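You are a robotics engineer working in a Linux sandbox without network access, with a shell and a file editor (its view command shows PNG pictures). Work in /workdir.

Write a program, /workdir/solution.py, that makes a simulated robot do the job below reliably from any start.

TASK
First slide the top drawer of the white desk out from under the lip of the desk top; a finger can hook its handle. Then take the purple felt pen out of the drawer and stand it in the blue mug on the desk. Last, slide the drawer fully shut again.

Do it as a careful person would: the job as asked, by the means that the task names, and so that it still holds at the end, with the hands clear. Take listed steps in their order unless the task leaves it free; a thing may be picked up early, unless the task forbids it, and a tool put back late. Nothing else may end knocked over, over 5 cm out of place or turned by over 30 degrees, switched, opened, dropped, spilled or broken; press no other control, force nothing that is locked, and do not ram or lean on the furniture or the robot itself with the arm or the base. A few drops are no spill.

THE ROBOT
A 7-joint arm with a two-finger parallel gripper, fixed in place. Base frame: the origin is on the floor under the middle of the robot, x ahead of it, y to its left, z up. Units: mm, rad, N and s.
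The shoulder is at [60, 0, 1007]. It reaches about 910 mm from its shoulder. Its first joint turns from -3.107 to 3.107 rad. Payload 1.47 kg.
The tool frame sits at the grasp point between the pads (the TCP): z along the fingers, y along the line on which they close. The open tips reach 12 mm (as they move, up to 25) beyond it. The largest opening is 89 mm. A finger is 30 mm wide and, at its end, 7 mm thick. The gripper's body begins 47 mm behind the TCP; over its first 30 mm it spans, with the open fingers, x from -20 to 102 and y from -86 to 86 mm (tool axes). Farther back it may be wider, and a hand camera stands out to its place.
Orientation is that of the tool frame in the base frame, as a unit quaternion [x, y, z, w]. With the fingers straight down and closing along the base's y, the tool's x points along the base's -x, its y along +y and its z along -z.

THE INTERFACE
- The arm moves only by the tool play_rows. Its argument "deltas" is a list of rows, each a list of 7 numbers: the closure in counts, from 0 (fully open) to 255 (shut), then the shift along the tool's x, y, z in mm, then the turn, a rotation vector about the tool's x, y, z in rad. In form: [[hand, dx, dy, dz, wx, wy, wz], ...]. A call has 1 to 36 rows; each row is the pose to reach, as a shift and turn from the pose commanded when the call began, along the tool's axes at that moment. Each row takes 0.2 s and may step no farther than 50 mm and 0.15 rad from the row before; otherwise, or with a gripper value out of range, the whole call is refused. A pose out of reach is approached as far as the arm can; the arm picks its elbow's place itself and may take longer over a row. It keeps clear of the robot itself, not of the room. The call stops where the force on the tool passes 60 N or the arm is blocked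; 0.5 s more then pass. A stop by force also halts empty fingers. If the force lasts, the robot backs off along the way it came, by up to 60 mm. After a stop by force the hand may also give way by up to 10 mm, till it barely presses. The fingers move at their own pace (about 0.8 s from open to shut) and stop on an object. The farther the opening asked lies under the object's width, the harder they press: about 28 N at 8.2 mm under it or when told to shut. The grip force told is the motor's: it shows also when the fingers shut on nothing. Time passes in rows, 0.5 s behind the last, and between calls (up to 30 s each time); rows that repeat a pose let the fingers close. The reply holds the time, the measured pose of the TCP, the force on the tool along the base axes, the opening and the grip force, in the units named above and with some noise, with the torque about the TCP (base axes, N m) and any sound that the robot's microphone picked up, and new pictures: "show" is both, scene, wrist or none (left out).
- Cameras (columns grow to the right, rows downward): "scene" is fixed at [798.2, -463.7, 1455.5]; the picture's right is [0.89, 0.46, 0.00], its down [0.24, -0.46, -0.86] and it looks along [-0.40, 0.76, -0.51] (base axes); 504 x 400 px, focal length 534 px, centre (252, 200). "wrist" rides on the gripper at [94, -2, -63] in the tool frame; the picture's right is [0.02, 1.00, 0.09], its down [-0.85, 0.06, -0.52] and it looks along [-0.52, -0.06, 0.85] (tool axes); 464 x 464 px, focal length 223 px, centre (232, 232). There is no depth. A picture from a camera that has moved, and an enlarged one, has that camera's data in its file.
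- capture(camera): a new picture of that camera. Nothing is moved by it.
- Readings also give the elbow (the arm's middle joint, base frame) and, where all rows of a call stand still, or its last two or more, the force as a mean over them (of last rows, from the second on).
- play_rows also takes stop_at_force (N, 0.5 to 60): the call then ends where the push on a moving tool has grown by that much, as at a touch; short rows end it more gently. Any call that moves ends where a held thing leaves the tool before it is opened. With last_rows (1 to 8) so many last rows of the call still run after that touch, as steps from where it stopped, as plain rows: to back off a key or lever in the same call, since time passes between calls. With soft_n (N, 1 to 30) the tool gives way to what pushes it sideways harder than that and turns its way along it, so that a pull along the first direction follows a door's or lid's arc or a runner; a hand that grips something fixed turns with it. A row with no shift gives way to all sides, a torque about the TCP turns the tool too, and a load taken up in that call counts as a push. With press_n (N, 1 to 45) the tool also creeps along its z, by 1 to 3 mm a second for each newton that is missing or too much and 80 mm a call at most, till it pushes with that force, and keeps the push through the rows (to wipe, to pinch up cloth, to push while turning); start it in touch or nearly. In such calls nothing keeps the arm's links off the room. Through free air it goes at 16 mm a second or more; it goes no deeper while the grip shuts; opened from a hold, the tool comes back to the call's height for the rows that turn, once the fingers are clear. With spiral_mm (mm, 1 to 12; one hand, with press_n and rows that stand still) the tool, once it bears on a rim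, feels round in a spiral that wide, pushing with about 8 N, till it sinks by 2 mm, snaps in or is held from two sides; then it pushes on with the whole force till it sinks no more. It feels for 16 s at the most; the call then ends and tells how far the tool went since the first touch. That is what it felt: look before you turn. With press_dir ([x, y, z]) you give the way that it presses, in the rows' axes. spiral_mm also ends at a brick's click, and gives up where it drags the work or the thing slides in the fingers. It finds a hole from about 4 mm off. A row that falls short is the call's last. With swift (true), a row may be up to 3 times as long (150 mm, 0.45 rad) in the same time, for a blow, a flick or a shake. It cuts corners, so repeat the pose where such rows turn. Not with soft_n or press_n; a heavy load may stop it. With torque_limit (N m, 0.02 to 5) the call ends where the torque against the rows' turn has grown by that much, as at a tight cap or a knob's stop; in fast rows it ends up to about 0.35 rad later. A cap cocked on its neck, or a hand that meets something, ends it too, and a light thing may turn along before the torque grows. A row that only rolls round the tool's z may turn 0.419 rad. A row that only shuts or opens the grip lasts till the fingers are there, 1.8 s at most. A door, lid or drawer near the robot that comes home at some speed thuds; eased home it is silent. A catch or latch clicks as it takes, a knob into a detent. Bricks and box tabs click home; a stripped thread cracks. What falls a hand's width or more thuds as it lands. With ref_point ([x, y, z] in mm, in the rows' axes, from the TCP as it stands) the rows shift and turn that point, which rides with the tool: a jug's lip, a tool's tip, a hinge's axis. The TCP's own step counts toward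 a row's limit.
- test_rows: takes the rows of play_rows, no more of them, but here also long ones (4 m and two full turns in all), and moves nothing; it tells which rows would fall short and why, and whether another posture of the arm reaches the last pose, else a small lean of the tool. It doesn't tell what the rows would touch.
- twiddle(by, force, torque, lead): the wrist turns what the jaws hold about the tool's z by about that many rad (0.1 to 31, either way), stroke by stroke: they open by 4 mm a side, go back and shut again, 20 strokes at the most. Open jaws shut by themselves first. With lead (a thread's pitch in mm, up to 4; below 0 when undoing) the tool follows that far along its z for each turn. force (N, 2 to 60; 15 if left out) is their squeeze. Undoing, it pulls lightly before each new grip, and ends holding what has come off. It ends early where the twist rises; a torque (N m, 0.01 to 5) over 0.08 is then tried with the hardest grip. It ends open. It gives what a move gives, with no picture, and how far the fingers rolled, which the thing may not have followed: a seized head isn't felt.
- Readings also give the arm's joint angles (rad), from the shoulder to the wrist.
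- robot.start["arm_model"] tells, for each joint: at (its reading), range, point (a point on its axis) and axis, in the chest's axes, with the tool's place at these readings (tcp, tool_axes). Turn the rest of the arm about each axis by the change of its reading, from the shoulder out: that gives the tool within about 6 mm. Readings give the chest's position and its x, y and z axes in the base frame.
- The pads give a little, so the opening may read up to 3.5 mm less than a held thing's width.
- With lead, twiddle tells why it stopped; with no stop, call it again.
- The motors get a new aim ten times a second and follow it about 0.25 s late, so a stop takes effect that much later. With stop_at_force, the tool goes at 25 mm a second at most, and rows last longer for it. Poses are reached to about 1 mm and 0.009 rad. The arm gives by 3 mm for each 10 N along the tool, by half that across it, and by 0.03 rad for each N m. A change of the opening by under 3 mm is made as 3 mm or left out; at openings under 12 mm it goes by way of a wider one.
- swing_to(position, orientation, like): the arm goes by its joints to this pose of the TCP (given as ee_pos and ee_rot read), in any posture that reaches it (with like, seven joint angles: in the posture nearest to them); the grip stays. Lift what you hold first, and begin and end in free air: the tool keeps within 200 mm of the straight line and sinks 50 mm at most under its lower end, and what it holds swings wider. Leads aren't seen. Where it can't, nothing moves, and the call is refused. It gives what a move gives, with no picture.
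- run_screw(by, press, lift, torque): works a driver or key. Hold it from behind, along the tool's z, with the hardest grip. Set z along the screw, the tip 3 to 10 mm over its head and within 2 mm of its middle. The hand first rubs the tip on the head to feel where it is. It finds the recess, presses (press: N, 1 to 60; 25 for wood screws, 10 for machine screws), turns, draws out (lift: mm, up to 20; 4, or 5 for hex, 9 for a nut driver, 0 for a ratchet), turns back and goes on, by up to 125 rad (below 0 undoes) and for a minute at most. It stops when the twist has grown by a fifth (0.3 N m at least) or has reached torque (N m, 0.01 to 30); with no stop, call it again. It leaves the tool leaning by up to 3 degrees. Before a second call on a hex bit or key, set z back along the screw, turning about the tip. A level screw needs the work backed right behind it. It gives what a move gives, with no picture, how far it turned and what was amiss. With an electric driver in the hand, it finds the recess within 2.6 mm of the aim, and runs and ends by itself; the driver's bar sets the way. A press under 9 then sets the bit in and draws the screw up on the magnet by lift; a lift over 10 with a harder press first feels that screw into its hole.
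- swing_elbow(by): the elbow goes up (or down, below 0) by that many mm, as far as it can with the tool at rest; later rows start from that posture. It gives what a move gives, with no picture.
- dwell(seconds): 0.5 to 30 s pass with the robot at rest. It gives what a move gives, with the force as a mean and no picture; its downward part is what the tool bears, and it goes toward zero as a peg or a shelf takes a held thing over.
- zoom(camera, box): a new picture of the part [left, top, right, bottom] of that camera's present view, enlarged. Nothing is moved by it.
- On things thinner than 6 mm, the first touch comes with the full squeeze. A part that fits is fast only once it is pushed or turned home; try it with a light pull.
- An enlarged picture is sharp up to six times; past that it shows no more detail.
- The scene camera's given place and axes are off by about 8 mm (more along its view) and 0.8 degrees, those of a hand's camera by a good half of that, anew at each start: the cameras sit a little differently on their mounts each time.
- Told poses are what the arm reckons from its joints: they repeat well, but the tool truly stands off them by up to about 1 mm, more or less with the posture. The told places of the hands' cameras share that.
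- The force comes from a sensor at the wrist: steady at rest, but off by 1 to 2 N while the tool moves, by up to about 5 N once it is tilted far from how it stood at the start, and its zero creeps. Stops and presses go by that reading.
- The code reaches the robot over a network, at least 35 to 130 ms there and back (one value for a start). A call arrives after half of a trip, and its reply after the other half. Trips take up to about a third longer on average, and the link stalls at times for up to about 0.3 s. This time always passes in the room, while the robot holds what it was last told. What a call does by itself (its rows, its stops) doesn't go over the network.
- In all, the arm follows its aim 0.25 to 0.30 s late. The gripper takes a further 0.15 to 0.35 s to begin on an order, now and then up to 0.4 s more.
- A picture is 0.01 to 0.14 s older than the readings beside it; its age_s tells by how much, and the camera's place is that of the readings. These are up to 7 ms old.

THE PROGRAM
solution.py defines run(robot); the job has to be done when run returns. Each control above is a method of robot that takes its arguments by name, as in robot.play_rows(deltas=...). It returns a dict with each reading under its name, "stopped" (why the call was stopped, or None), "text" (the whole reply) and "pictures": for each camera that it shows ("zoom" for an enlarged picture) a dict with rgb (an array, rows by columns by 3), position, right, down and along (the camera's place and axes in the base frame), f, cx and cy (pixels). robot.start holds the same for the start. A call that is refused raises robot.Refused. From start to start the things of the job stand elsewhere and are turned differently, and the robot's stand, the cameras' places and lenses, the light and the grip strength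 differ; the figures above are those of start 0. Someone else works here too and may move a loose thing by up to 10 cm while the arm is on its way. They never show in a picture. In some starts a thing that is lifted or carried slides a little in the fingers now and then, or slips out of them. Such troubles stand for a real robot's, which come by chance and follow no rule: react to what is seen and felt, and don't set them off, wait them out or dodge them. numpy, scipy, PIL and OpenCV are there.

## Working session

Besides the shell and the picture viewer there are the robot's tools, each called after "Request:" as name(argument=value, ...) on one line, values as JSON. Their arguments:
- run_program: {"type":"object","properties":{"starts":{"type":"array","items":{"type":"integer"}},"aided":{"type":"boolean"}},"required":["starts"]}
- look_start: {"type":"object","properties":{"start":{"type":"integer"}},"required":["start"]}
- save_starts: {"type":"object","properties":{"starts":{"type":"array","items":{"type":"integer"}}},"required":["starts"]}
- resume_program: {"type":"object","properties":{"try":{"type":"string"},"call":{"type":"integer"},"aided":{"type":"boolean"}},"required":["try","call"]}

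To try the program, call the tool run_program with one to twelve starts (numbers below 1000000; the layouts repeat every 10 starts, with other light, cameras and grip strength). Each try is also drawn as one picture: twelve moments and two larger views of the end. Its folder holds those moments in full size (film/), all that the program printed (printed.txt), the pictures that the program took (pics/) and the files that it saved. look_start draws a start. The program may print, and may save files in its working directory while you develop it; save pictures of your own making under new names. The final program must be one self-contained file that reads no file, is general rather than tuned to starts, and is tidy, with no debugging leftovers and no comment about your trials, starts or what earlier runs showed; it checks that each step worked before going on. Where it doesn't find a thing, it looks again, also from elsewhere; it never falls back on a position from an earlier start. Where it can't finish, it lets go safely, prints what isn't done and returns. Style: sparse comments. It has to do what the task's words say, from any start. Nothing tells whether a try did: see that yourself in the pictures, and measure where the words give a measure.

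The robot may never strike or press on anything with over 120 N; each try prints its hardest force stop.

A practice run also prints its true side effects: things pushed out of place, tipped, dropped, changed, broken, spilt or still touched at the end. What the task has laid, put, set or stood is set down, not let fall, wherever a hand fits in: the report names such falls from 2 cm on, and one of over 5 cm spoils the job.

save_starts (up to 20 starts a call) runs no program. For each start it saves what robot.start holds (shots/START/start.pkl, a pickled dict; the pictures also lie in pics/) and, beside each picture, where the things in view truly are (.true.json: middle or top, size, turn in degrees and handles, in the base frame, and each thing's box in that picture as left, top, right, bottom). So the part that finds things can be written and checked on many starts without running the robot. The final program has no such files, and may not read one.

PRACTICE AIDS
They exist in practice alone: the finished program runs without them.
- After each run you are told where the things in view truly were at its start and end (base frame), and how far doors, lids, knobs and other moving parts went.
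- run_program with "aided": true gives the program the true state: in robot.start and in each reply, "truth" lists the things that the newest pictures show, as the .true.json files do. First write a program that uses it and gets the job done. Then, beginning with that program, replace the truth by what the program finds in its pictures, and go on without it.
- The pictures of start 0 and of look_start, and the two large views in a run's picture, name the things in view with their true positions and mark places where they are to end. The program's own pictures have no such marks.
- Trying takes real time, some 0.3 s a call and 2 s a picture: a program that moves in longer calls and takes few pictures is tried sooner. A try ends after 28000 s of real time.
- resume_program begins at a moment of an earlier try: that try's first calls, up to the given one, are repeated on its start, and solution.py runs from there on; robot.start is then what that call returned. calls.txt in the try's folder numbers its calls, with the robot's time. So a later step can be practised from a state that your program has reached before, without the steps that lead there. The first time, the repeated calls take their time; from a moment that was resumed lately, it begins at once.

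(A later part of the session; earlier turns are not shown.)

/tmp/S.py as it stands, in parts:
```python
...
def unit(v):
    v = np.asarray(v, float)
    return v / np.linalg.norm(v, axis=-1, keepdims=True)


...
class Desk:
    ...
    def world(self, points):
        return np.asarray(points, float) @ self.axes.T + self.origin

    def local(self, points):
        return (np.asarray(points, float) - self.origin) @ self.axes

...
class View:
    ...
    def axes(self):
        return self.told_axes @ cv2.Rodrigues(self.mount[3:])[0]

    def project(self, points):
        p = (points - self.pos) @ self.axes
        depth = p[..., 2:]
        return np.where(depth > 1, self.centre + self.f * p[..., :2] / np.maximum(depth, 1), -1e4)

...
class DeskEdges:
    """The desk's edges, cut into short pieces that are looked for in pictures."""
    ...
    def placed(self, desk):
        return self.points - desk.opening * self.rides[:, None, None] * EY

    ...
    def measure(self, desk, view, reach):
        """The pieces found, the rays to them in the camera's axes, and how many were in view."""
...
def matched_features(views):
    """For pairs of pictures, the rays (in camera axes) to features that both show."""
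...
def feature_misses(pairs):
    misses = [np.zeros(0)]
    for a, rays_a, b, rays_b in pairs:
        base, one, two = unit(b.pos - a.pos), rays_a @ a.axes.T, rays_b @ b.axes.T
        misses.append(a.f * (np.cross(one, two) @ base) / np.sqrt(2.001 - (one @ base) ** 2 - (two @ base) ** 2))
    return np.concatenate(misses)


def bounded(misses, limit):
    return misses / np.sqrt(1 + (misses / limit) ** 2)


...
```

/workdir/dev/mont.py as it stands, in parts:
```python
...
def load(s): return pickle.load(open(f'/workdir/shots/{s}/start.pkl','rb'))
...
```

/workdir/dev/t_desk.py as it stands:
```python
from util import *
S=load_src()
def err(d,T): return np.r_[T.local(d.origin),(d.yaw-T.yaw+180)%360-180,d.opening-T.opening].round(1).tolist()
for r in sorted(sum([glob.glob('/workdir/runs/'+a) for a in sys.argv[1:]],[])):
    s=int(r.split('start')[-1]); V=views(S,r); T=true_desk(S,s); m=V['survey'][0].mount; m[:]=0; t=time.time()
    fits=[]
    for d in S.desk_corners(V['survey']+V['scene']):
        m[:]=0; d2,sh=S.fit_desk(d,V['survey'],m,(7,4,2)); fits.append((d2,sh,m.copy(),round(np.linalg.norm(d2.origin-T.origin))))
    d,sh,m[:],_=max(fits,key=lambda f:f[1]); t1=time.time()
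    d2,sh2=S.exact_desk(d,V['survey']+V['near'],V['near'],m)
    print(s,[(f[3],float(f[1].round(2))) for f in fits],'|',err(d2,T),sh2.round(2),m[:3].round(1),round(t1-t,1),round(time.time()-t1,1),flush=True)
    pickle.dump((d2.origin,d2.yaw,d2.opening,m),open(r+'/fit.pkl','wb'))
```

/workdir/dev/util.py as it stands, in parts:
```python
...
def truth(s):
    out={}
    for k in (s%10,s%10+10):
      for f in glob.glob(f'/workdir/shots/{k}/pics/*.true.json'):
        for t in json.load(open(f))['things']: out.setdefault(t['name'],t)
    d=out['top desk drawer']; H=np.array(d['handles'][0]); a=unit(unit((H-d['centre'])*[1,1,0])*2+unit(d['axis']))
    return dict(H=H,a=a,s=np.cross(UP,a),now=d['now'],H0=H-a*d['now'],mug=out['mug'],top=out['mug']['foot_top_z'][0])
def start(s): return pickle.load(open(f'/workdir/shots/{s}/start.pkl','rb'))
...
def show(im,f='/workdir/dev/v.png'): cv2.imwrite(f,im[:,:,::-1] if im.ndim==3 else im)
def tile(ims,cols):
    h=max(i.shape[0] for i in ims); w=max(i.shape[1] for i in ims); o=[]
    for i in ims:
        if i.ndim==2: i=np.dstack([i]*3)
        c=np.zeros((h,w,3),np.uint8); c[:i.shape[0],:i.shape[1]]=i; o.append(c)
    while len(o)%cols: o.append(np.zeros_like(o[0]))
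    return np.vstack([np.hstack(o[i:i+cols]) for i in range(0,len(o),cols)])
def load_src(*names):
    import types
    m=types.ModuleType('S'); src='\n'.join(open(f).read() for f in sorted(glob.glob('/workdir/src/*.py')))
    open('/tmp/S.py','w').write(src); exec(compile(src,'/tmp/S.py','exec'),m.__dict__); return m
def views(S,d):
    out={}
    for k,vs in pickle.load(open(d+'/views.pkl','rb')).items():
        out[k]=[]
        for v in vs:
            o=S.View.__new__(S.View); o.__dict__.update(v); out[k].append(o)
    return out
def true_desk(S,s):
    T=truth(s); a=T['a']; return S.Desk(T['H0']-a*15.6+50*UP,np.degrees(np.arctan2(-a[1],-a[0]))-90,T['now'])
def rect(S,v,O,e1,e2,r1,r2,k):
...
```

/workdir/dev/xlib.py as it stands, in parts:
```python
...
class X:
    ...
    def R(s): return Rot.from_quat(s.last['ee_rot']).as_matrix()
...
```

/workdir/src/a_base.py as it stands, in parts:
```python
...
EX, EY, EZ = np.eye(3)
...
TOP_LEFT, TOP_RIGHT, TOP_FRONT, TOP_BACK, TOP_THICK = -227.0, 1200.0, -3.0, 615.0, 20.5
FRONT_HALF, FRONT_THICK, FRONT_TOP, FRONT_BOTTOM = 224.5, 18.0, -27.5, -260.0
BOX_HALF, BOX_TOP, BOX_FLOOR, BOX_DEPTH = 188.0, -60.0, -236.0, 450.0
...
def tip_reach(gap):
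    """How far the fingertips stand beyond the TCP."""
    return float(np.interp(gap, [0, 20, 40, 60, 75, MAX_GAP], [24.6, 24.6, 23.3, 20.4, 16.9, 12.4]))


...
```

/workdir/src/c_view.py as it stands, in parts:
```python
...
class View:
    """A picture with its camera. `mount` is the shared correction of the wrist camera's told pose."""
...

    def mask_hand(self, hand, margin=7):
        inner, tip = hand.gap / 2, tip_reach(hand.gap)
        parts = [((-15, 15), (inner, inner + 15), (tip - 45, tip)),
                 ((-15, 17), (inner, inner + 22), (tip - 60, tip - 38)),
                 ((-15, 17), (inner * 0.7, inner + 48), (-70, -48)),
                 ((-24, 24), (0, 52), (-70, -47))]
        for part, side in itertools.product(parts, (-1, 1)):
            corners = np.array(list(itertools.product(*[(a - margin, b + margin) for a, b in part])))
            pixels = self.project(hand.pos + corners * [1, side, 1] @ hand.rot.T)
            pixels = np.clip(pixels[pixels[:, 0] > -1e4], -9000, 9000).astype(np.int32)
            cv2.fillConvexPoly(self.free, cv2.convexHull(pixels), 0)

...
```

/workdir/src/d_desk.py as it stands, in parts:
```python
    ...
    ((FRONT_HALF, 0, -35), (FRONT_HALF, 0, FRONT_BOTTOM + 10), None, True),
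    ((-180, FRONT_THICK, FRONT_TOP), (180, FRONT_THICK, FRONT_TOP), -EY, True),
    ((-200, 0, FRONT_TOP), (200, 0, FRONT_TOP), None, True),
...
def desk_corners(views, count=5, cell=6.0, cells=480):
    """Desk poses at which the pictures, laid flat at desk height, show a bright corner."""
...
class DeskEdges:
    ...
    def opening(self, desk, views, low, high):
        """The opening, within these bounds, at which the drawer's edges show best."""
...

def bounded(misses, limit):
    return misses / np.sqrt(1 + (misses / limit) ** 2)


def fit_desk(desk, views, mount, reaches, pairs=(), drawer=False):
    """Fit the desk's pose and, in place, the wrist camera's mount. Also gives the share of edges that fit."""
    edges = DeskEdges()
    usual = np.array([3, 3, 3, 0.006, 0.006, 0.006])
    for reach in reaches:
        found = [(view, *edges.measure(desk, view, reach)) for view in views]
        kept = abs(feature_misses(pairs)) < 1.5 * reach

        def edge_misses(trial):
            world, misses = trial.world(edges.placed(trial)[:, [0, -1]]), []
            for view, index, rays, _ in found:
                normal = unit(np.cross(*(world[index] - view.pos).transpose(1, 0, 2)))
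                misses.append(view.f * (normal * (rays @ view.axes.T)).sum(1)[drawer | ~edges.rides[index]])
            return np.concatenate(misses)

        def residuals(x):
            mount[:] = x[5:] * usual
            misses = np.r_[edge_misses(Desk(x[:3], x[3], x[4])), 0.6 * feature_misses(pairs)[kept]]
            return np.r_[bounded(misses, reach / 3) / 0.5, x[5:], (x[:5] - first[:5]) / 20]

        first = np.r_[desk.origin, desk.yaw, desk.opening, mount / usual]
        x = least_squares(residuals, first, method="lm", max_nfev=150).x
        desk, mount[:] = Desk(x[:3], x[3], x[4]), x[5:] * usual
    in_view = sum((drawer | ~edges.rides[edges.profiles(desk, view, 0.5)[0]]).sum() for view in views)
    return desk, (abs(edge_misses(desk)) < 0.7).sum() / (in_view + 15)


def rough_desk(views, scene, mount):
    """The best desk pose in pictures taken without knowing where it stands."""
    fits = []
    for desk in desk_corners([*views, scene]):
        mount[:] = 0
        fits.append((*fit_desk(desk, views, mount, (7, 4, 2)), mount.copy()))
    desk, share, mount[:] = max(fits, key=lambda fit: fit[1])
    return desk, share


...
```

```bash
cd /workdir/dev && cat xlib.py | head -60; cat > t_fing.py <<'E'
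from util import *
S=load_src()
ims=[]
for s in (0,1,5,6,7,8):
    V=views(S,f'/workdir/runs/011_start{s}'); vs=V['survey']+V['near']
    st=np.stack([v.rgb for v in vs]).astype(np.float32)
    m=np.median(st,0); m=(255*(m/m.max())**0.5).astype(np.uint8)
    ims.append(cv2.resize(m[230:],None,fx=1.7,fy=1.7,interpolation=cv2.INTER_CUBIC))
show(tile(ims,2))
E
python t_fing.py
```

```text
import numpy as np, cv2, pickle, time, os, sys
from scipy.spatial.transform import Rotation as Rot
UP=np.array([0,0,1.])
def unit(v): v=np.asarray(v,float); return v/np.linalg.norm(v)
def frame(z,x):
    z=unit(z); x=unit(np.asarray(x,float)-np.dot(x,z)*z); return np.column_stack([x,np.cross(z,x),z])
class X:
    def __init__(s,robot):
        s.r=robot; s.last=robot.start; s.hand=0; s.log=[]; s.truth={}
        s.note(robot.start)
        w=robot.start['pictures'].get('wrist') if robot.start.get('pictures') else None
        if w is None: w=s.cap('wrist')
        s.cp=s.R.T@(w['position']-s.p); s.cR=s.R.T@np.column_stack([w['right'],w['down'],w['along']])
    def note(s,r,tag=''):
        if 'ee_pos' in r: s.last=r
        for t in (r.get('truth') or []) if not isinstance(r.get('truth'),dict) else r['truth'].get('things',[]): s.truth[t['name']]=t
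        if r.get('pictures'): s.log.append(dict(tag=tag,p=s.p,R=s.R,gap=s.last['finger_gap'],pictures=r['pictures'],truth=dict(s.truth)))
        return r
    @property
    def p(s): return np.array(s.last['ee_pos'],float)
    @property
    def R(s): return Rot.from_quat(s.last['ee_rot']).as_matrix()
    def rows(s,p,R,step,turn):
        d=s.R.T@(p-s.p); w=Rot.from_matrix(s.R.T@R).as_rotvec()
        n=max(1,int(np.ceil(max(np.linalg.norm(d)/step,np.linalg.norm(w)/turn))))
        return [[s.hand,*map(float,d*k/n),*map(float,w*k/n)] for k in range(1,n+1)]
    def go(s,p=None,R=None,hand=None,step=35,turn=0.13,**kw):
        p=s.p if p is None else np.asarray(p,float); R=s.R if R is None else R
        if hand is not None: s.hand=hand
        for _ in range(12):
            rows=s.rows(p,R,step,turn)
            r=s.note(s.r.play_rows(deltas=rows[:36],**kw))
            if r['stopped'] or len(rows)<=36: break
        print('go',np.round(p),'err',np.round(s.p-p,1),round(Rot.from_matrix(s.R.T@R).magnitude(),3),'F',r['ft_force'],'gap',r['finger_gap'],'q',np.round(r['joint angles'],1).tolist(),(r['stopped'] or '')[:60])
        return r
    def cap(s,c,tag=''): return s.note(s.r.capture(camera=c),tag)['pictures'][c]
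    def zoom(s,c,box,tag=''): return s.note(s.r.zoom(camera=c,box=[int(b) for b in box]),tag)['pictures']['zoom']
    def save(s): pickle.dump(s.log,open('log.pkl','wb'))
def proj(c,P):
    d=np.asarray(P,float)-c['position']; z=d@c['along']
    return np.stack([c['cx']+c['f']*(d@c['right'])/z,c['cy']+c['f']*(d@c['down'])/z],-1)
def box_at(c,P,h):
    u,v=proj(c,P); H,W=c['rgb'].shape[:2]
    u=np.clip(u,h,W-h); v=np.clip(v,h,H-h)
    return [u-h,v-h,u+h,v+h]
def rodr(a,t):
    K=np.array([[0,-a[2],a[1]],[a[2],0,-a[0]],[-a[1],a[0],0]]); return np.eye(3)+np.sin(t)*K+(1-np.cos(t))*K@K
class Arm:
    def __init__(s,st):
        m=st['arm_model']; c=np.array(st['chest position']); A=np.array(st['chest axes']).T
        s.q0=np.array(m['at']); s.lim=np.array(m['range']); s.pt=np.array(m['point'])@A.T+c
        s.ax=np.array([unit(A@a) for a in m['axis']]); s.p0=A@m['tcp']+c; s.R0=A@np.array(m['tool_axes']).T
    def fk(s,q):
        R=np.eye(3); t=np.zeros(3); P=[];Ax=[]
        for i in range(7):
            P.append(R@s.pt[i]+t); Ax.append(R@s.ax[i])
            Q=rodr(s.ax[i],q[i]-s.q0[i]); t=t+R@(s.pt[i]-Q@s.pt[i]); R=R@Q
        return R@s.p0+t,R@s.R0,np.array(P),np.array(Ax)
    def ik(s,p,R,q):
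        q=np.array(q,float)
```

View /workdir/dev/v.png

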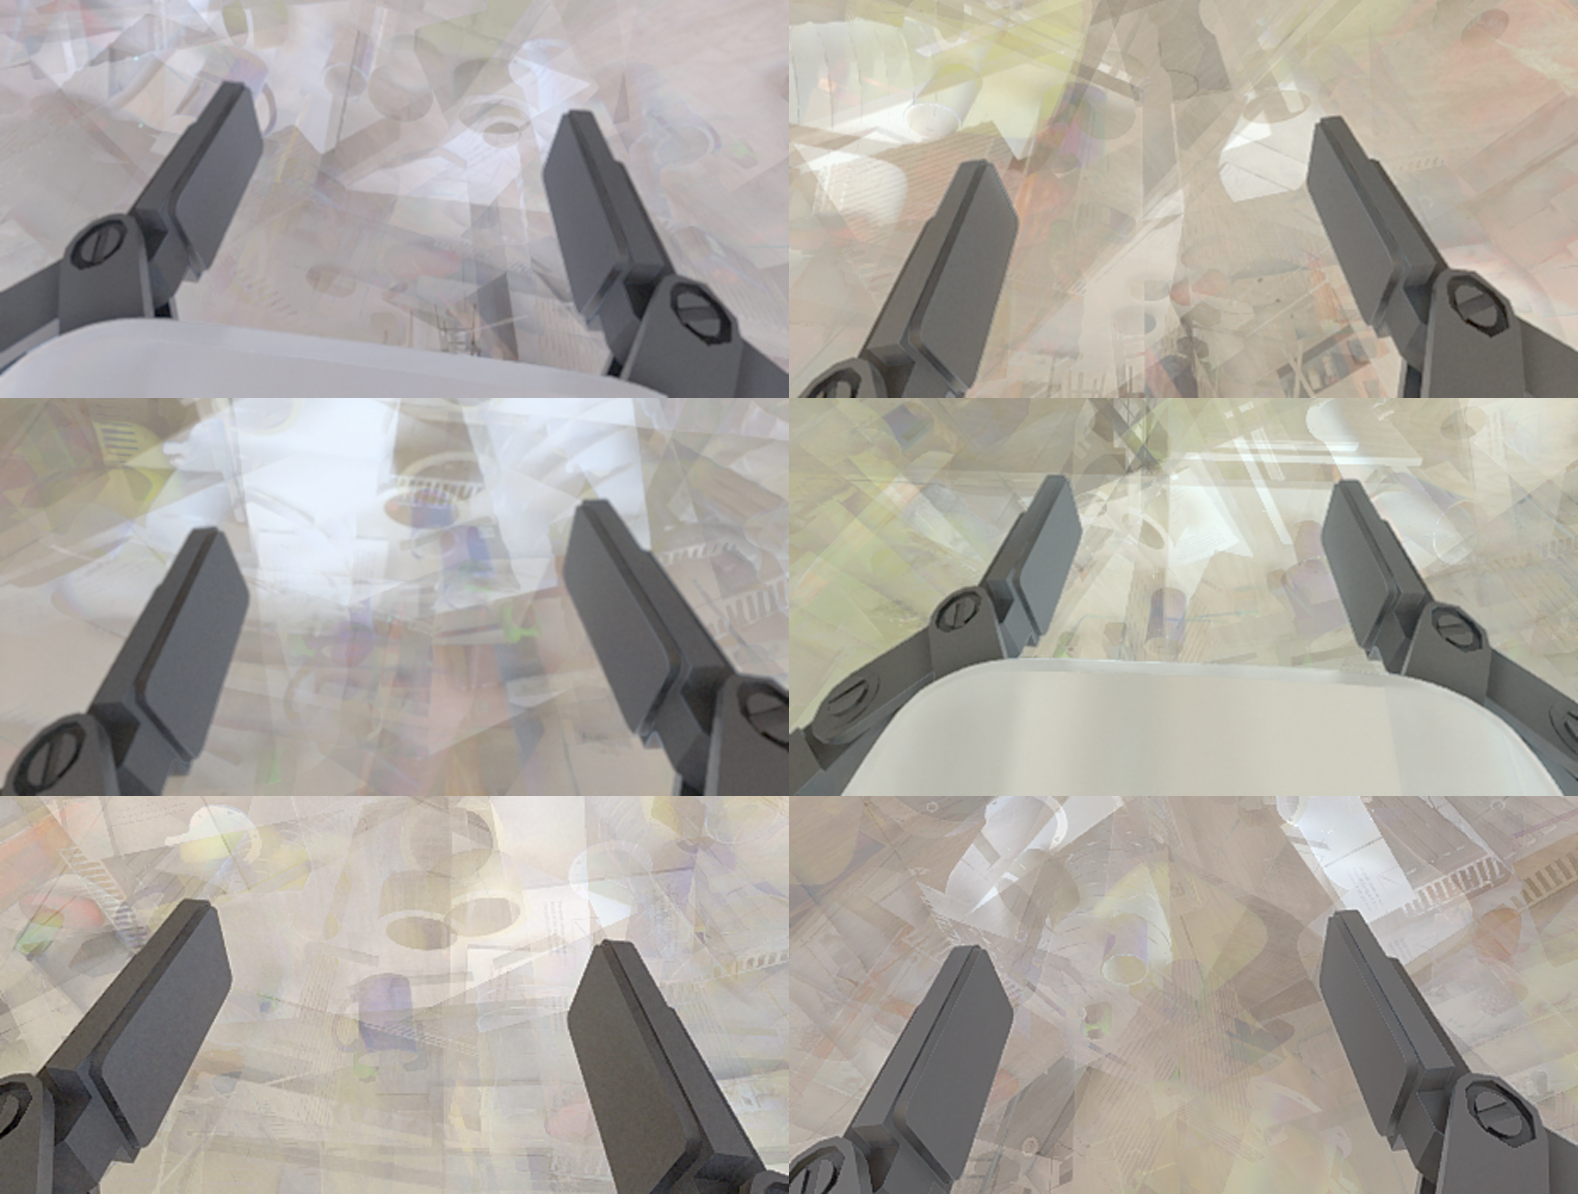

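```bash
cd /workdir/dev && cat > t_fing.py <<'E'
from util import *
from scipy.optimize import least_squares
from scipy import ndimage
S=load_src()
data=[]; ims=[]
for s in range(10):
    r=f'/workdir/runs/011_start{s}'; V=views(S,r); vs=V['survey']+V['near']; T=true_desk(S,s); m=vs[0].mount; m[:]=pickle.load(open(r+'/fit.pkl','rb'))[3]
    st=start(s); P=np.array(st['ee_pos']); R=Rot.from_quat(st['ee_rot']).as_matrix()
    g=np.percentile([v.rgb.mean(2) for v in vs],70,axis=0).astype(np.uint8)
    hand=vs[0].free==0
    thr=cv2.threshold(g[hand],0,1,cv2.THRESH_OTSU)[0]
    dark=cv2.resize(g,None,fx=3,fy=3,interpolation=cv2.INTER_LINEAR)<=thr
    sd=((ndimage.distance_transform_edt(~dark)-ndimage.distance_transform_edt(dark))/3).astype(np.float32)
    sd=cv2.GaussianBlur(sd,(0,0),2)[1::3,1::3]
    data.append((T,vs,m,S.matched_features(vs),P,R,sd,g))
L=np.array([[(-10,44.4,12.4),(10,44.4,12.4)],[(-15,44.4,-25),(-15,44.4,6)],[(15,46.5,12.4),(15,49.5,12.4)],[(15,51.4,4),(15,51.4,9)]])
def pts(off):
    p=np.concatenate([np.linspace(a,b,n)+o for (a,b),o,n in zip(L,off,(5,6,2,2))]); return np.r_[p,p*[1,-1,1]]
def fm(d,off):
    px=d[1][0].project(d[4]+pts(off)@d[5].T); return ndimage.map_coordinates(d[6],px.T[::-1],order=1,mode='nearest')
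E=S.DeskEdges()
def miss(T,found):
    w=T.world(E.placed(T)[:,[0,-1]]); o=[]
    for v,i,rays,_ in found:
        n=S.unit(np.cross(*(w[i]-v.pos).transpose(1,0,2))); o.append(v.f*(n*(rays@v.axes.T)).sum(1))
    return np.concatenate(o)
us=np.array([4,4,6,.006,.006,.006]); off=np.zeros((4,3))
for d in data:
    def res(x): d[2][:]=x*us; return np.r_[fm(d,off),x]
    m0=d[2].copy(); d[2][:]=least_squares(res,np.zeros(6)).x*us; print(m0[:3].round(1),d[2][:3].round(1),abs(fm(d,off)).max().round(1)); d[2][:]=m0
for reach in (3,2,1.5):
    F=[[(v,*E.measure(d[0],v,reach)) for v in d[1]] for d in data]; K=[abs(S.feature_misses(d[3]))<1.5*reach for d in data]
    def res(x):
        o=[x[:12]/1.5,x[12:]]
        for d,f,k,y in zip(data,F,K,x[12:].reshape(-1,6)):
            d[2][:]=y*us; o+=[S.bounded(np.r_[miss(d[0],f),.6*S.feature_misses(d[3])[k]],reach/3)/.5,fm(d,x[:12].reshape(4,3))/.3]
        return np.concatenate(o)
    x=least_squares(res,np.r_[off.ravel(),np.concatenate([d[2]/us for d in data])],max_nfev=8).x; res(x); off=x[:12].reshape(4,3)
print(off.round(2))
for d in data:
    print(d[2][:3].round(1),np.degrees(d[2][3:]).round(2),fm(d,off).round(1)[[0,4,5,10,11,13,15,19,20,25,26,28]])
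    im=cv2.resize(np.dstack([d[7]]*3),None,fx=2,fy=2)
    for p in d[1][0].project(d[4]+pts(off)@d[5].T): cv2.circle(im,tuple(((p+.5)*2).astype(int).tolist()),1,(255,0,0),-1)
    ims.append(im[500:900,100:830])
show(tile(ims[:6],2))
E
time python t_fing.py
```

```text
[ 5.6  3.9 -4.5] [ 5.6  2.1 -0.8] 3.5
[-1.9 -3.5 -3.4] [-0.3 -3.5  0.1] 4.0
[ 2.5 -0.6  5.4] [ 3.2 -0.7  5.2] 3.9
[-0.6 -1.4  1.3] [-2.3 -0.6  1.8] 3.3
[-3.9 -0.9  1.3] [-4.7 -0.8  2.6] 3.7
[ 1.8 -0.   1. ] [ 2.6 -1.8  3.3] 4.8
[ 1.   1.6 -8.2] [ 0.5  0.5 -2.1] 7.8
[5.9 0.1 7.3] [6.5 1.3 7.4] 5.0
[ 3.7 -0.9 -1.1] [ 3.  -2.  -0.3] 2.1
[2.1 2.5 6.7] [3.2 2.7 9.7] 3.7
[[-0.23  0.43 -0.54]
 [ 0.26 -0.12  0.82]
 [ 0.02 -0.41 -1.88]
 [ 0.38 -0.3  -0.06]]
[ 6.7  2.7 -1.8] [ 0.15 -0.51  0.24] [ 0.1  0.2  0.2  0.4  0.7  0.6 -0.4 -0.8  1.   0.4 -0.4  0.3]
[-1.7 -3.3 -1. ] [-0.31  0.62 -0.1 ] [ 0.2 -0.1  0.2  0.3 -0.3  0.4  0.4  0.3  0.7 -0.3  0.2  0.3]
[1.6 0.8 4. ] [0.5  0.76 0.23] [ 0.1  0.2  0.1 -0.1  0.2 -0.1 -0.3 -0.4  0.4  0.1 -0.1 -0.2]
[-1.7 -0.3  0.9] [-0.1  -0.39  0.04] [-0.   0.   0.1  0.4  0.3  0.2  0.  -0.1  0.3  0.4  0.1  0.2]
[-3.9 -1.   1.8] [-0.68 -0.55 -0.06] [ 0.2  0.2  0.6  0.   0.3  0.6  0.1 -0.2  0.5  0.3  0.2  0.2]
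[ 2.9 -0.1  1.7] [ 0.69 -0.27 -0.31] [-0.   0.2  0.5 -0.7 -0.5 -0.1  0.1  0.1  0.9  0.4 -0.2  0.2]
[ 0.6  2.4 -7.9] [-0.43  0.12  0.12] [-0.5 -0.3 -5.3 -0.2 -0.1 -0.5 -0.6 -0.7 -0.2 -0.4 -4.2 -2.3]
[5.6 1.9 6.5] [ 0.2   0.06 -0.08] [ 0.3  0.3 -2.5  0.3  0.1 -0.6  0.3  0.3  0.1 -0.  -0.  -0.6]
[ 4.1 -0.7 -1.3] [ 0.13 -0.5  -0.07] [-0.7  0.2  0.5 -0.1  0.2 -0.3  0.   0.1 -0.2  0.2  0.1 -0.9]
[2.9 3.4 8.1] [ 0.19  0.19 -0.15] [-0.1 -0.2  0.5  0.4 -0.2 -0.   0.3  0.2  0.1 -0.   0.3 -0.4]
real	0m34.449s
user	0m38.546s
sys	0m0.834s
```

View /workdir/dev/v.png

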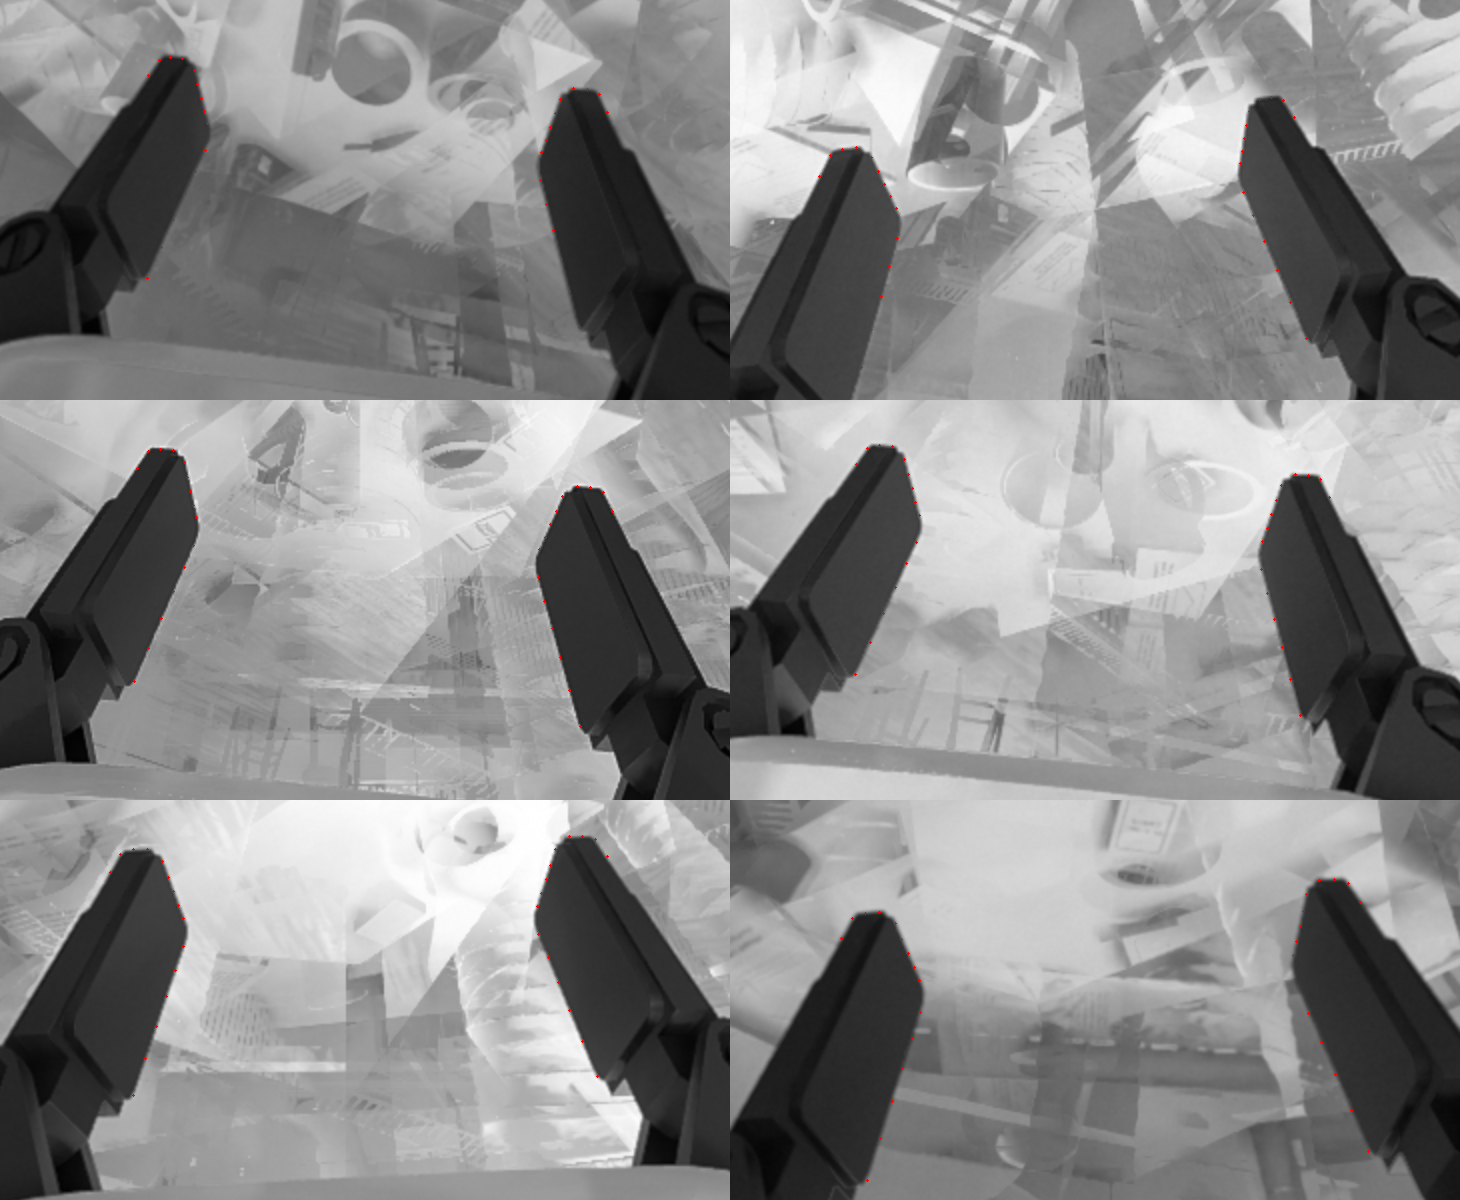

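```bash
cd /workdir && python - <<'E'
s=open('src/c_view.py').read()
s=s.replace("""        if hand is not None:
            self.mask_hand(hand)
""","""        if hand is not None:
            self.tcp, self.tool = hand.pos, hand.rot
            self.mask_hand(hand.gap)
""")
s=s.replace("""    def mask_hand(self, hand, margin=7):
        inner, tip = hand.gap / 2, tip_reach(hand.gap)""","""    def mask_hand(self, gap, margin=7):
        inner, tip = gap / 2, tip_reach(gap)""")
s=s.replace("self.project(hand.pos + corners * [1, side, 1] @ hand.rot.T)","self.project(self.tcp + corners * [1, side, 1] @ self.tool.T)")
open('src/c_view.py','w').write(s)
s=open('src/d_desk.py').read()
s=s.replace('''def bounded(misses, limit):''','''class FingerOutline:
    """The open fingers stay put while the room passes by, so their outline tells how the camera sits."""

    EDGES = [((-10, 44.8, 11.9), (10, 44.8, 11.9), 5), ((-14.7, 44.3, -17), (-14.7, 44.3, 6), 6),
             ((15, 46.1, 10.5), (15, 49.1, 10.5), 2), ((15.4, 51.1, 4), (15.4, 51.1, 8), 2)]

    def __init__(self, views):
        self.view = views[0]
        points = np.concatenate([np.linspace(*edge) for edge in self.EDGES])
        self.points = self.view.tcp + np.r_[points, points * [1, -1, 1]] @ self.view.tool.T
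        grey = np.percentile([view.rgb.mean(2) for view in views], 85, axis=0)
        grey = (16 * np.sqrt(grey)).astype(np.uint8)
        limit = cv2.threshold(grey[self.view.free == 0], 0, 1, cv2.THRESH_OTSU)[0]
        dark = cv2.resize(grey, None, fx=3, fy=3) <= limit
        distance = ndimage.distance_transform_edt(~dark) - ndimage.distance_transform_edt(dark)
        self.distance = cv2.GaussianBlur(distance / 3, (0, 0), 2)[1::3, 1::3]

    def misses(self):
        return ndimage.map_coordinates(self.distance, self.view.project(self.points).T[::-1], order=1, mode="nearest")


def bounded(misses, limit):''')
s=s.replace("def fit_desk(desk, views, mount, reaches, pairs=(), drawer=False):","def fit_desk(desk, views, fingers, reaches, pairs=(), drawer=False):")
s=s.replace("""    edges = DeskEdges()
    usual = np.array([3, 3, 3, 0.006, 0.006, 0.006])
""","""    edges, mount = DeskEdges(), views[0].mount
    usual = np.array([4, 4, 6, 0.006, 0.006, 0.006])
""")
s=s.replace("""            return np.r_[bounded(misses, reach / 3) / 0.5, x[5:], (x[:5] - first[:5]) / 20]""","""            return np.r_[bounded(misses, reach / 3) / 0.5, bounded(fingers.misses(), reach ** 2 / 2) / 0.3,
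                         x[5:], (x[:5] - first[:5]) / 20]""")
i=s.index("def rough_desk")
s=s[:i]+'''def rough_desk(views, scene):
    """The best desk pose in pictures taken without knowing where it stands."""
    fits, mount, fingers = [], views[0].mount, FingerOutline(views)
    for desk in desk_corners([*views, scene]):
        mount[:] = 0
        fits.append((*fit_desk(desk, views, fingers, (7, 4, 2)), mount.copy()))
    desk, share, mount[:] = max(fits, key=lambda fit: fit[1])
    return desk, share


def exact_desk(desk, views, near):
    pairs, fingers = matched_features(views), FingerOutline(views)
    desk, _ = fit_desk(desk, views, fingers, (5, 3), pairs)
    desk.opening = DeskEdges().opening(desk, near, 0, 200)
    return fit_desk(desk, views, fingers, (2, 1.5), pairs, drawer=True)
'''
s=s.replace("((-180, FRONT_THICK, FRONT_TOP), (180, FRONT_THICK, FRONT_TOP), -EY, True)","((-180, FRONT_THICK, FRONT_TOP), (180, FRONT_THICK, FRONT_TOP), -EY, True)")
open('src/d_desk.py','w').write(s)
s=open('src/a_base.py').read()
s=s.replace("224.5, 18.0, -27.5, -260.0","225.0, 16.0, -28.0, -261.0").replace("615.0","615.5")
open('src/a_base.py','w').write(s)
s=open('dev/util.py').read()
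s=s.replace("""            o=S.View.__new__(S.View); o.__dict__.update(v); out[k].append(o)
""","""            o=S.View.__new__(S.View); o.__dict__.update(v); out[k].append(o)
    if 'survey' in out and not hasattr(out['survey'][0],'tcp'):
        st=start(int(d.split('start')[-1])); o=out['survey'][0]; o.tcp=np.array(st['ee_pos']); o.tool=Rot.from_quat(st['ee_rot']).as_matrix()
""")
open('dev/util.py','w').write(s)
s=open('dev/t_desk.py').read()
s=s.replace("    fits=[]\n","    fits=[]; F=S.FingerOutline(V['survey'])\n").replace("S.fit_desk(d,V['survey'],m,(7,4,2))","S.fit_desk(d,V['survey'],F,(7,4,2))").replace("V['near'],m)\n    print","V['near'])\n    print")
open('dev/t_desk.py','w').write(s)
E
cd dev; python t_desk.py '011_*'
```

```text
0 [(5, 0.8), (565, 0.26), (739, 0.2), (487, 0.47), (513, 0.18)] | [-2.9, -0.5, 4.8, -0.1, -0.4] 0.78 [ 6.4  2.6 -1.8] 3.1 2.4
1 [(6, 0.86), (8, 0.42), (161, 0.63), (225, 0.24), (708, 0.12)] | [2.2, -3.8, 0.6, -0.1, -0.9] 0.85 [-1.5 -3.2 -1. ] 3.2 2.2
2 [(3, 0.84), (29, 0.31), (445, 0.48), (171, 0.25), (32, 0.17)] | [-1.3, 1.5, -0.9, 0.0, -0.3] 0.89 [1.3 0.7 4.1] 3.2 2.0
3 [(1, 0.8), (79, 0.46), (144, 0.45), (571, 0.21), (553, 0.2)] | [-0.3, 0.5, -0.4, -0.0, 0.1] 0.85 [-1.7 -0.3  0.9] 3.1 1.9
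4 [(3, 0.75), (518, 0.24), (682, 0.26), (677, 0.21), (59, 0.23)] | [-1.0, -0.6, -1.1, 0.1, -0.3] 0.87 [-4.1 -1.   1.9] 3.5 1.9
5 [(447, 0.62), (1, 0.86), (394, 0.46), (48, 0.5), (475, 0.21)] | [0.6, 0.0, -1.0, -0.0, 0.3] 0.9 [2.8 0.2 2.1] 2.6 2.2
6 [(0, 0.83), (410, 0.26), (377, 0.2), (574, 0.54), (559, 0.35)] | [-0.2, 0.9, -0.7, 0.0, 0.3] 0.93 [ 0.4  2.4 -8.1] 2.8 1.9
7 [(2, 0.7), (439, 0.49), (25, 0.2), (2, 0.67), (27, 0.17)] | [-0.9, -0.1, 0.5, -0.2, -0.3] 0.86 [5.3 1.9 6.7] 3.0 2.3
8 [(3, 0.84), (446, 0.5), (27, 0.6), (387, 0.45), (31, 0.21)] | [1.2, 0.7, -1.5, 0.1, 0.1] 0.93 [ 4.2 -0.8 -1.1] 2.5 1.7
9 [(2, 0.88), (411, 0.31), (702, 0.32), (443, 0.29), (391, 0.21)] | [0.7, 1.0, -1.2, -0.0, 0.1] 0.89 [3.1 3.5 8.2] 3.3 2.0
```

```bash
cd /workdir/dev && cat > t_res.py <<'E'
from util import *
from scipy.optimize import least_squares
S=load_src(); E=S.DeskEdges(); np.set_printoptions(suppress=True,linewidth=200)
eid=np.concatenate([[i]*int(round(np.linalg.norm(np.subtract(e[1],e[0]))/60)) for i,e in enumerate(S.DESK_EDGES)])
us=np.array([4,4,6,.006,.006,.006])
for s in map(int,sys.argv[1:]):
    r=f'/workdir/runs/011_start{s}'; V=views(S,r); vs=V['survey']+V['near']; T=true_desk(S,s); m=vs[0].mount; m[:]=pickle.load(open(r+'/fit.pkl','rb'))[3]
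    p=S.matched_features(vs); F=S.FingerOutline(vs); k=abs(S.feature_misses(p))<2
    def res(x): m[:]=x*us; return np.r_[S.bounded(S.feature_misses(p)[k],.7)/.5,S.bounded(F.misses(),1)/.3,x]
    res(least_squares(res,m/us).x); print(s,m[:3].round(1),np.degrees(m[3:]).round(2),truth(s)['top'],T.origin)
    found=[(v,*E.measure(T,v,4)) for v in vs]
    for e in range(len(S.DESK_EDGES)):
        def ms(o):
            out=[]
            for v,i,rays,_ in found:
                j=eid[i]==e; w=T.world(E.placed(T)[i[j]][:,[0,-1]]+o)
                if j.any(): n=S.unit(np.cross(*(w-v.pos).transpose(1,0,2))); out.append(v.f*(n*(rays[j]@v.axes.T)).sum(1))
            return np.concatenate(out+[np.zeros(0)])
        o=least_squares(lambda o:np.r_[S.bounded(ms(o),1.5)/.5,o/8],np.zeros(3)).x
        print('  ',e,o.round(1),len(ms(o)),np.median(abs(ms(o))).round(2) if len(ms(o)) else '')
E
python t_res.py 0 1 2
```

```text
0 [ 6.4  2.5 -1.7] [ 0.09 -0.4   0.13] 756.0 [498.59847627 420.44693412 756.        ]
   0 [0.2 0.  6.6] 27 0.19
   1 [0.  0.4 3.6] 84 0.33
   2 [ 0.  -1.1  5.6] 34 0.2
   3 [ 0.  -0.4  2.9] 37 0.16
   4 [ 0.  -2.1  6.1] 23 0.1
   5 [-1.9  1.3 -0. ] 33 0.21
   6 [-2.2  4.8 -0. ] 20 0.09
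   7 [-0.9  0.3 -0. ] 16 0.32
   8 [-2.8  1.6  0. ] 28 0.18
   9 [0. 0. 0.] 0 
   10 [-0.  -0.6  4.8] 34 0.66
   11 [ 0.   2.4 -4.3] 40 0.92
   12 [ 0.  -0.8  6.3] 22 0.17
   13 [ 0.  -3.4  9. ] 22 0.17
1 [-1.5 -3.1 -1. ] [-0.14  0.51 -0.03] 767.0 [528.54472215 410.92237885 767.        ]
   0 [ 3.5 -0.   1.8] 32 0.15
   1 [-0.  -4.   1.5] 84 0.29
   2 [ 0.  -6.5  4.5] 40 0.18
   3 [-0.  -5.9  3.1] 27 0.22
   4 [ 0.  -4.1 -1. ] 19 0.11
   5 [ 1.2 -1.9  0. ] 20 0.13
   6 [ 3.3 -0.8  0. ] 19 0.23
   7 [ 1.4 -1.9 -0. ] 24 0.24
   8 [ 2.6 -1.  -0. ] 24 0.27
   9 [ 0.  -0.7 -2.2] 42 0.25
   10 [ 0.  -4.5  3.2] 43 0.34
   11 [-0. -1. -5.] 43 0.22
   12 [-0.  -0.3 -0.6] 26 2.01
   13 [ 0.  -2.6  1.9] 26 0.4
2 [1.4 0.7 4.2] [0.43 0.84 0.13] 756.0 [559.72061994 138.2950021  756.        ]
   0 [-1.3 -0.  -1. ] 42 0.12
   1 [ 0.   1.2 -2. ] 72 0.26
   2 [-0.   9.9 -9.2] 32 0.12
   3 [-0.   2.3 -1.6] 5 0.02
   4 [-0.   1.6 -0.6] 18 0.05
   5 [-0.9  1.4 -0. ] 14 0.05
   6 [-1.4  1.3 -0. ] 14 0.05
   7 [-0.5  1.3 -0. ] 12 0.15
   8 [-0.8  1.6  0. ] 12 0.16
   9 [0. 0. 0.] 0 
   10 [ -0.   11.6 -11. ] 20 0.1
   11 [ 0.  -1.8  0.4] 19 0.75
   12 [  0.   10.1 -11.1] 16 0.13
   13 [ 0.   2.4 -1.3] 16 0.12
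```

```bash
cd /workdir/dev && cat > t_lens.py <<'E'
from util import *
from scipy.optimize import least_squares
S=load_src(); E=S.DeskEdges(); np.set_printoptions(suppress=True,linewidth=200)
us=np.array([4,4,6,.006,.006,.006])
for s in range(10):
    r=f'/workdir/runs/011_start{s}'; V=views(S,r); vs=V['survey']+V['near']; T=true_desk(S,s); m=vs[0].mount; o,y,op,m[:]=pickle.load(open(r+'/fit.pkl','rb')); D=S.Desk(o,y,op)
    p=S.matched_features(vs); F=S.FingerOutline(vs); kept=abs(S.feature_misses(p))<3
    found=[(v,*E.measure(D,v,2.5)) for v in vs]
    def warp(r,k):
        u=r[:,:2]/r[:,2:]; u=u*(1+k[0]+k[1]*(u**2).sum(1,keepdims=True))+k[2:4]; return S.unit(np.c_[u,np.ones(len(u))])
    m0=m.copy()
    for use in (np.zeros(4),np.array([1,0,0,0]),np.array([1,1,0,0]),np.ones(4)):
        def parts(x):
            m[:]=x[:6]*us; k=x[6:10]*.01*use; d=S.Desk(x[10:13],x[13],x[14]); w=d.world(E.placed(d)[:,[0,-1]]); o=[]
            for v,i,rays,_ in found:
                n=S.unit(np.cross(*(w[i]-v.pos).transpose(1,0,2))); o.append(v.f*(n*(warp(rays,k)@v.axes.T)).sum(1))
            v=vs[0]; r_=warp((F.points-v.pos)@v.axes,-k); px=v.centre+v.f*r_[:,:2]/r_[:,2:]
            return np.concatenate(o),S.feature_misses([(a,warp(ra,k),b,warp(rb,k)) for a,ra,b,rb in p])[kept],S.ndimage.map_coordinates(F.distance,px.T[::-1],order=1)
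        def res(x):
            a,b,c=parts(x); return np.r_[S.bounded(np.r_[a,.6*b],.6)/.5,S.bounded(c,1)/.3,x[:10],(x[10:]-x0[10:])/20]
        x0=np.r_[m0/us,0,0,0,0,D.origin,D.yaw,D.opening]; R=least_squares(res,x0); x=R.x
        print(s,round(R.cost),T.local(x[10:13]).round(1),(x[:3]*us[:3]).round(1),np.degrees(x[3:6]*us[3:]).round(2),x[6:10].round(2),[float(np.median(abs(a)).round(2)) for a in parts(x)])
E
python t_lens.py
```

```text
0 185 [-2.7 -0.1  4.4] [ 6.5  2.6 -1.8] [ 0.1  -0.4   0.16] [ 0.  0. -0. -0.] [0.25, 0.34, 0.3]
0 179 [-2.8  0.8  4. ] [ 6.6  2.4 -1.1] [ 0.03 -0.45  0.18] [ 0.53 -0.   -0.   -0.  ] [0.21, 0.32, 0.27]
0 179 [-2.8  0.8  4. ] [ 6.6  2.4 -1.1] [ 0.02 -0.46  0.19] [ 0.5   0.12 -0.    0.  ] [0.21, 0.32, 0.28]
0 175 [-2.7  0.7  4.3] [ 6.6  2.2 -1.6] [ 0.36 -0.32  0.18] [ 0.44 -0.43 -0.25  0.68] [0.2, 0.32, 0.26]
1 182 [ 1.6 -3.5  0.4] [-1.7 -3.2 -1.2] [-0.17  0.57 -0.11] [-0. -0.  0.  0.] [0.2, 0.29, 0.29]
1 165 [ 1.7 -3.6  1.9] [-1.6 -3.3 -0.3] [-0.22  0.54 -0.04] [0.53 0.   0.   0.  ] [0.14, 0.34, 0.29]
1 164 [ 1.7 -3.5  1.8] [-1.6 -3.3 -0.4] [-0.23  0.54 -0.04] [0.43 0.16 0.   0.  ] [0.14, 0.33, 0.29]
1 163 [ 1.7 -3.4  1.8] [-1.5 -3.4 -0.5] [-0.15  0.58 -0.04] [ 0.41  0.12 -0.09  0.17] [0.13, 0.32, 0.27]
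2 119 [-1.3  1.4 -0.9] [1.3 0.7 4.1] [0.45 0.86 0.11] [ 0. -0. -0. -0.] [0.17, 0.17, 0.08]
2 119 [-1.3  1.4 -1.2] [1.3 0.7 4. ] [0.46 0.87 0.11] [-0.07  0.   -0.   -0.  ] [0.18, 0.17, 0.09]
2 119 [-1.3  1.4 -1.1] [1.3 0.7 4. ] [0.46 0.87 0.11] [-0.09  0.04  0.    0.  ] [0.18, 0.17, 0.08]
2 118 [-1.2  1.4 -1.2] [1.3 0.8 4.1] [0.39 0.75 0.12] [-0.11  0.13  0.21 -0.18] [0.15, 0.17, 0.07]
3 104 [-0.3  0.5 -0.4] [-1.7 -0.3  0.9] [-0.1  -0.38  0.03] [-0. -0.  0.  0.] [0.2, 0.27, 0.1]
3 104 [-0.3  0.5 -0.4] [-1.7 -0.3  0.9] [-0.1  -0.38  0.03] [0.01 0.   0.   0.  ] [0.2, 0.27, 0.1]
3 104 [-0.3  0.5 -0.4] [-1.7 -0.3  0.9] [-0.1  -0.38  0.03] [ 0.01 -0.02 -0.    0.  ] [0.2, 0.27, 0.11]
3 104 [-0.3  0.6 -0.2] [-1.7 -0.4  0.9] [-0.02 -0.36  0.03] [ 0.06 -0.09 -0.05  0.2 ] [0.21, 0.27, 0.12]
4 121 [-1.  -0.6 -1. ] [-4.1 -1.   1.9] [-0.6  -0.48 -0.13] [-0.  0. -0.  0.] [0.06, 0.15, 0.17]
4 120 [-1.  -0.7 -0.7] [-4.1 -1.   2.1] [-0.62 -0.48 -0.13] [ 0.12  0.   -0.   -0.  ] [0.1, 0.15, 0.15]
4 120 [-1.  -0.7 -0.7] [-4.1 -1.   2.1] [-0.62 -0.48 -0.12] [ 0.14 -0.04 -0.    0.  ] [0.1, 0.15, 0.15]
4 116 [-1.  -0.4 -0.6] [-4.1 -1.1  1.9] [-0.38 -0.39 -0.14] [ 0.17 -0.27 -0.14  0.53] [0.11, 0.15, 0.15]
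5 103 [ 0.7  0.1 -1.1] [2.8 0.2 2.1] [ 0.8  -0.27 -0.34] [-0. -0. -0. -0.] [0.23, 0.35, 0.18]
5 103 [ 0.7  0.1 -1.2] [2.8 0.3 2.1] [ 0.81 -0.27 -0.34] [-0.06 -0.   -0.   -0.  ] [0.23, 0.35, 0.18]
5 103 [ 0.7  0.1 -1.2] [2.8 0.2 2. ] [ 0.81 -0.27 -0.35] [-0.02 -0.12  0.   -0.  ] [0.23, 0.35, 0.17]
5 101 [ 0.8  0.2 -1.4] [2.7 0.3 2.1] [ 0.77 -0.08 -0.38] [-0.02 -0.15 -0.34 -0.12] [0.22, 0.35, 0.17]
6 131 [-0.3  0.9 -0.7] [ 0.4  2.4 -8.1] [-0.45  0.17  0.06] [ 0. -0.  0.  0.] [0.14, 0.32, 0.08]
6 130 [-0.3  0.9 -0.6] [ 0.4  2.4 -8. ] [-0.46  0.17  0.06] [ 0.07  0.    0.   -0.  ] [0.14, 0.32, 0.07]
6 130 [-0.3  0.9 -0.6] [ 0.4  2.4 -8. ] [-0.46  0.17  0.06] [0.07 0.01 0.   0.  ] [0.15, 0.32, 0.07]
6 129 [-0.3  1.  -0.6] [ 0.3  2.3 -8.1] [-0.37  0.16  0.05] [ 0.03 -0.02  0.05  0.21] [0.11, 0.32, 0.07]
7 110 [-0.9 -0.2  0.4] [5.3 1.9 6.7] [ 0.19  0.14 -0.12] [ 0. -0. -0. -0.] [0.2, 0.5, 0.1]
7 108 [-0.8 -0.4  1.2] [5.4 1.8 7. ] [ 0.16  0.13 -0.11] [ 0.22 -0.    0.   -0.  ] [0.17, 0.51, 0.1]
7 108 [-0.9 -0.4  1.2] [5.4 1.9 7. ] [ 0.15  0.13 -0.12] [0.15 0.23 0.   0.  ] [0.17, 0.5, 0.1]
7 107 [-0.8 -0.3  0.8] [5.3 2.  7.1] [ 0.02  0.15 -0.12] [ 0.1   0.29 -0.02 -0.33] [0.15, 0.5, 0.11]
8 125 [ 1.1  0.7 -1.5] [ 4.2 -0.8 -1.1] [ 0.1  -0.51 -0.06] [-0. -0. -0.  0.] [0.18, 0.3, 0.17]
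8 125 [ 1.1  0.7 -1.4] [ 4.2 -0.8 -1.1] [ 0.1  -0.51 -0.06] [ 0.02  0.   -0.    0.  ] [0.18, 0.3, 0.17]
8 124 [ 1.1  0.7 -1.4] [ 4.2 -0.8 -1.1] [ 0.1  -0.5  -0.07] [-0.06  0.17  0.    0.  ] [0.17, 0.3, 0.17]
8 123 [ 1.2  0.7 -1.5] [ 4.2 -0.7 -1. ] [ 0.04 -0.42 -0.07] [-0.09  0.25 -0.18 -0.12] [0.18, 0.33, 0.15]
9 140 [ 0.8  0.9 -1.1] [3.1 3.4 8.2] [ 0.2   0.13 -0.08] [-0.  0.  0. -0.] [0.19, 0.29, 0.15]
9 139 [ 0.8  0.8 -0.6] [3.1 3.4 8.4] [ 0.18  0.13 -0.08] [ 0.17 -0.   -0.    0.  ] [0.17, 0.29, 0.15]
9 139 [ 0.8  0.8 -0.6] [3.1 3.4 8.4] [ 0.18  0.13 -0.08] [ 0.17  0.01 -0.    0.  ] [0.16, 0.29, 0.15]
9 137 [ 0.8  0.8 -0.5] [3.1 3.4 8.4] [ 0.18  0.23 -0.08] [ 0.16  0.04 -0.22  0.02] [0.16, 0.3, 0.14]
```

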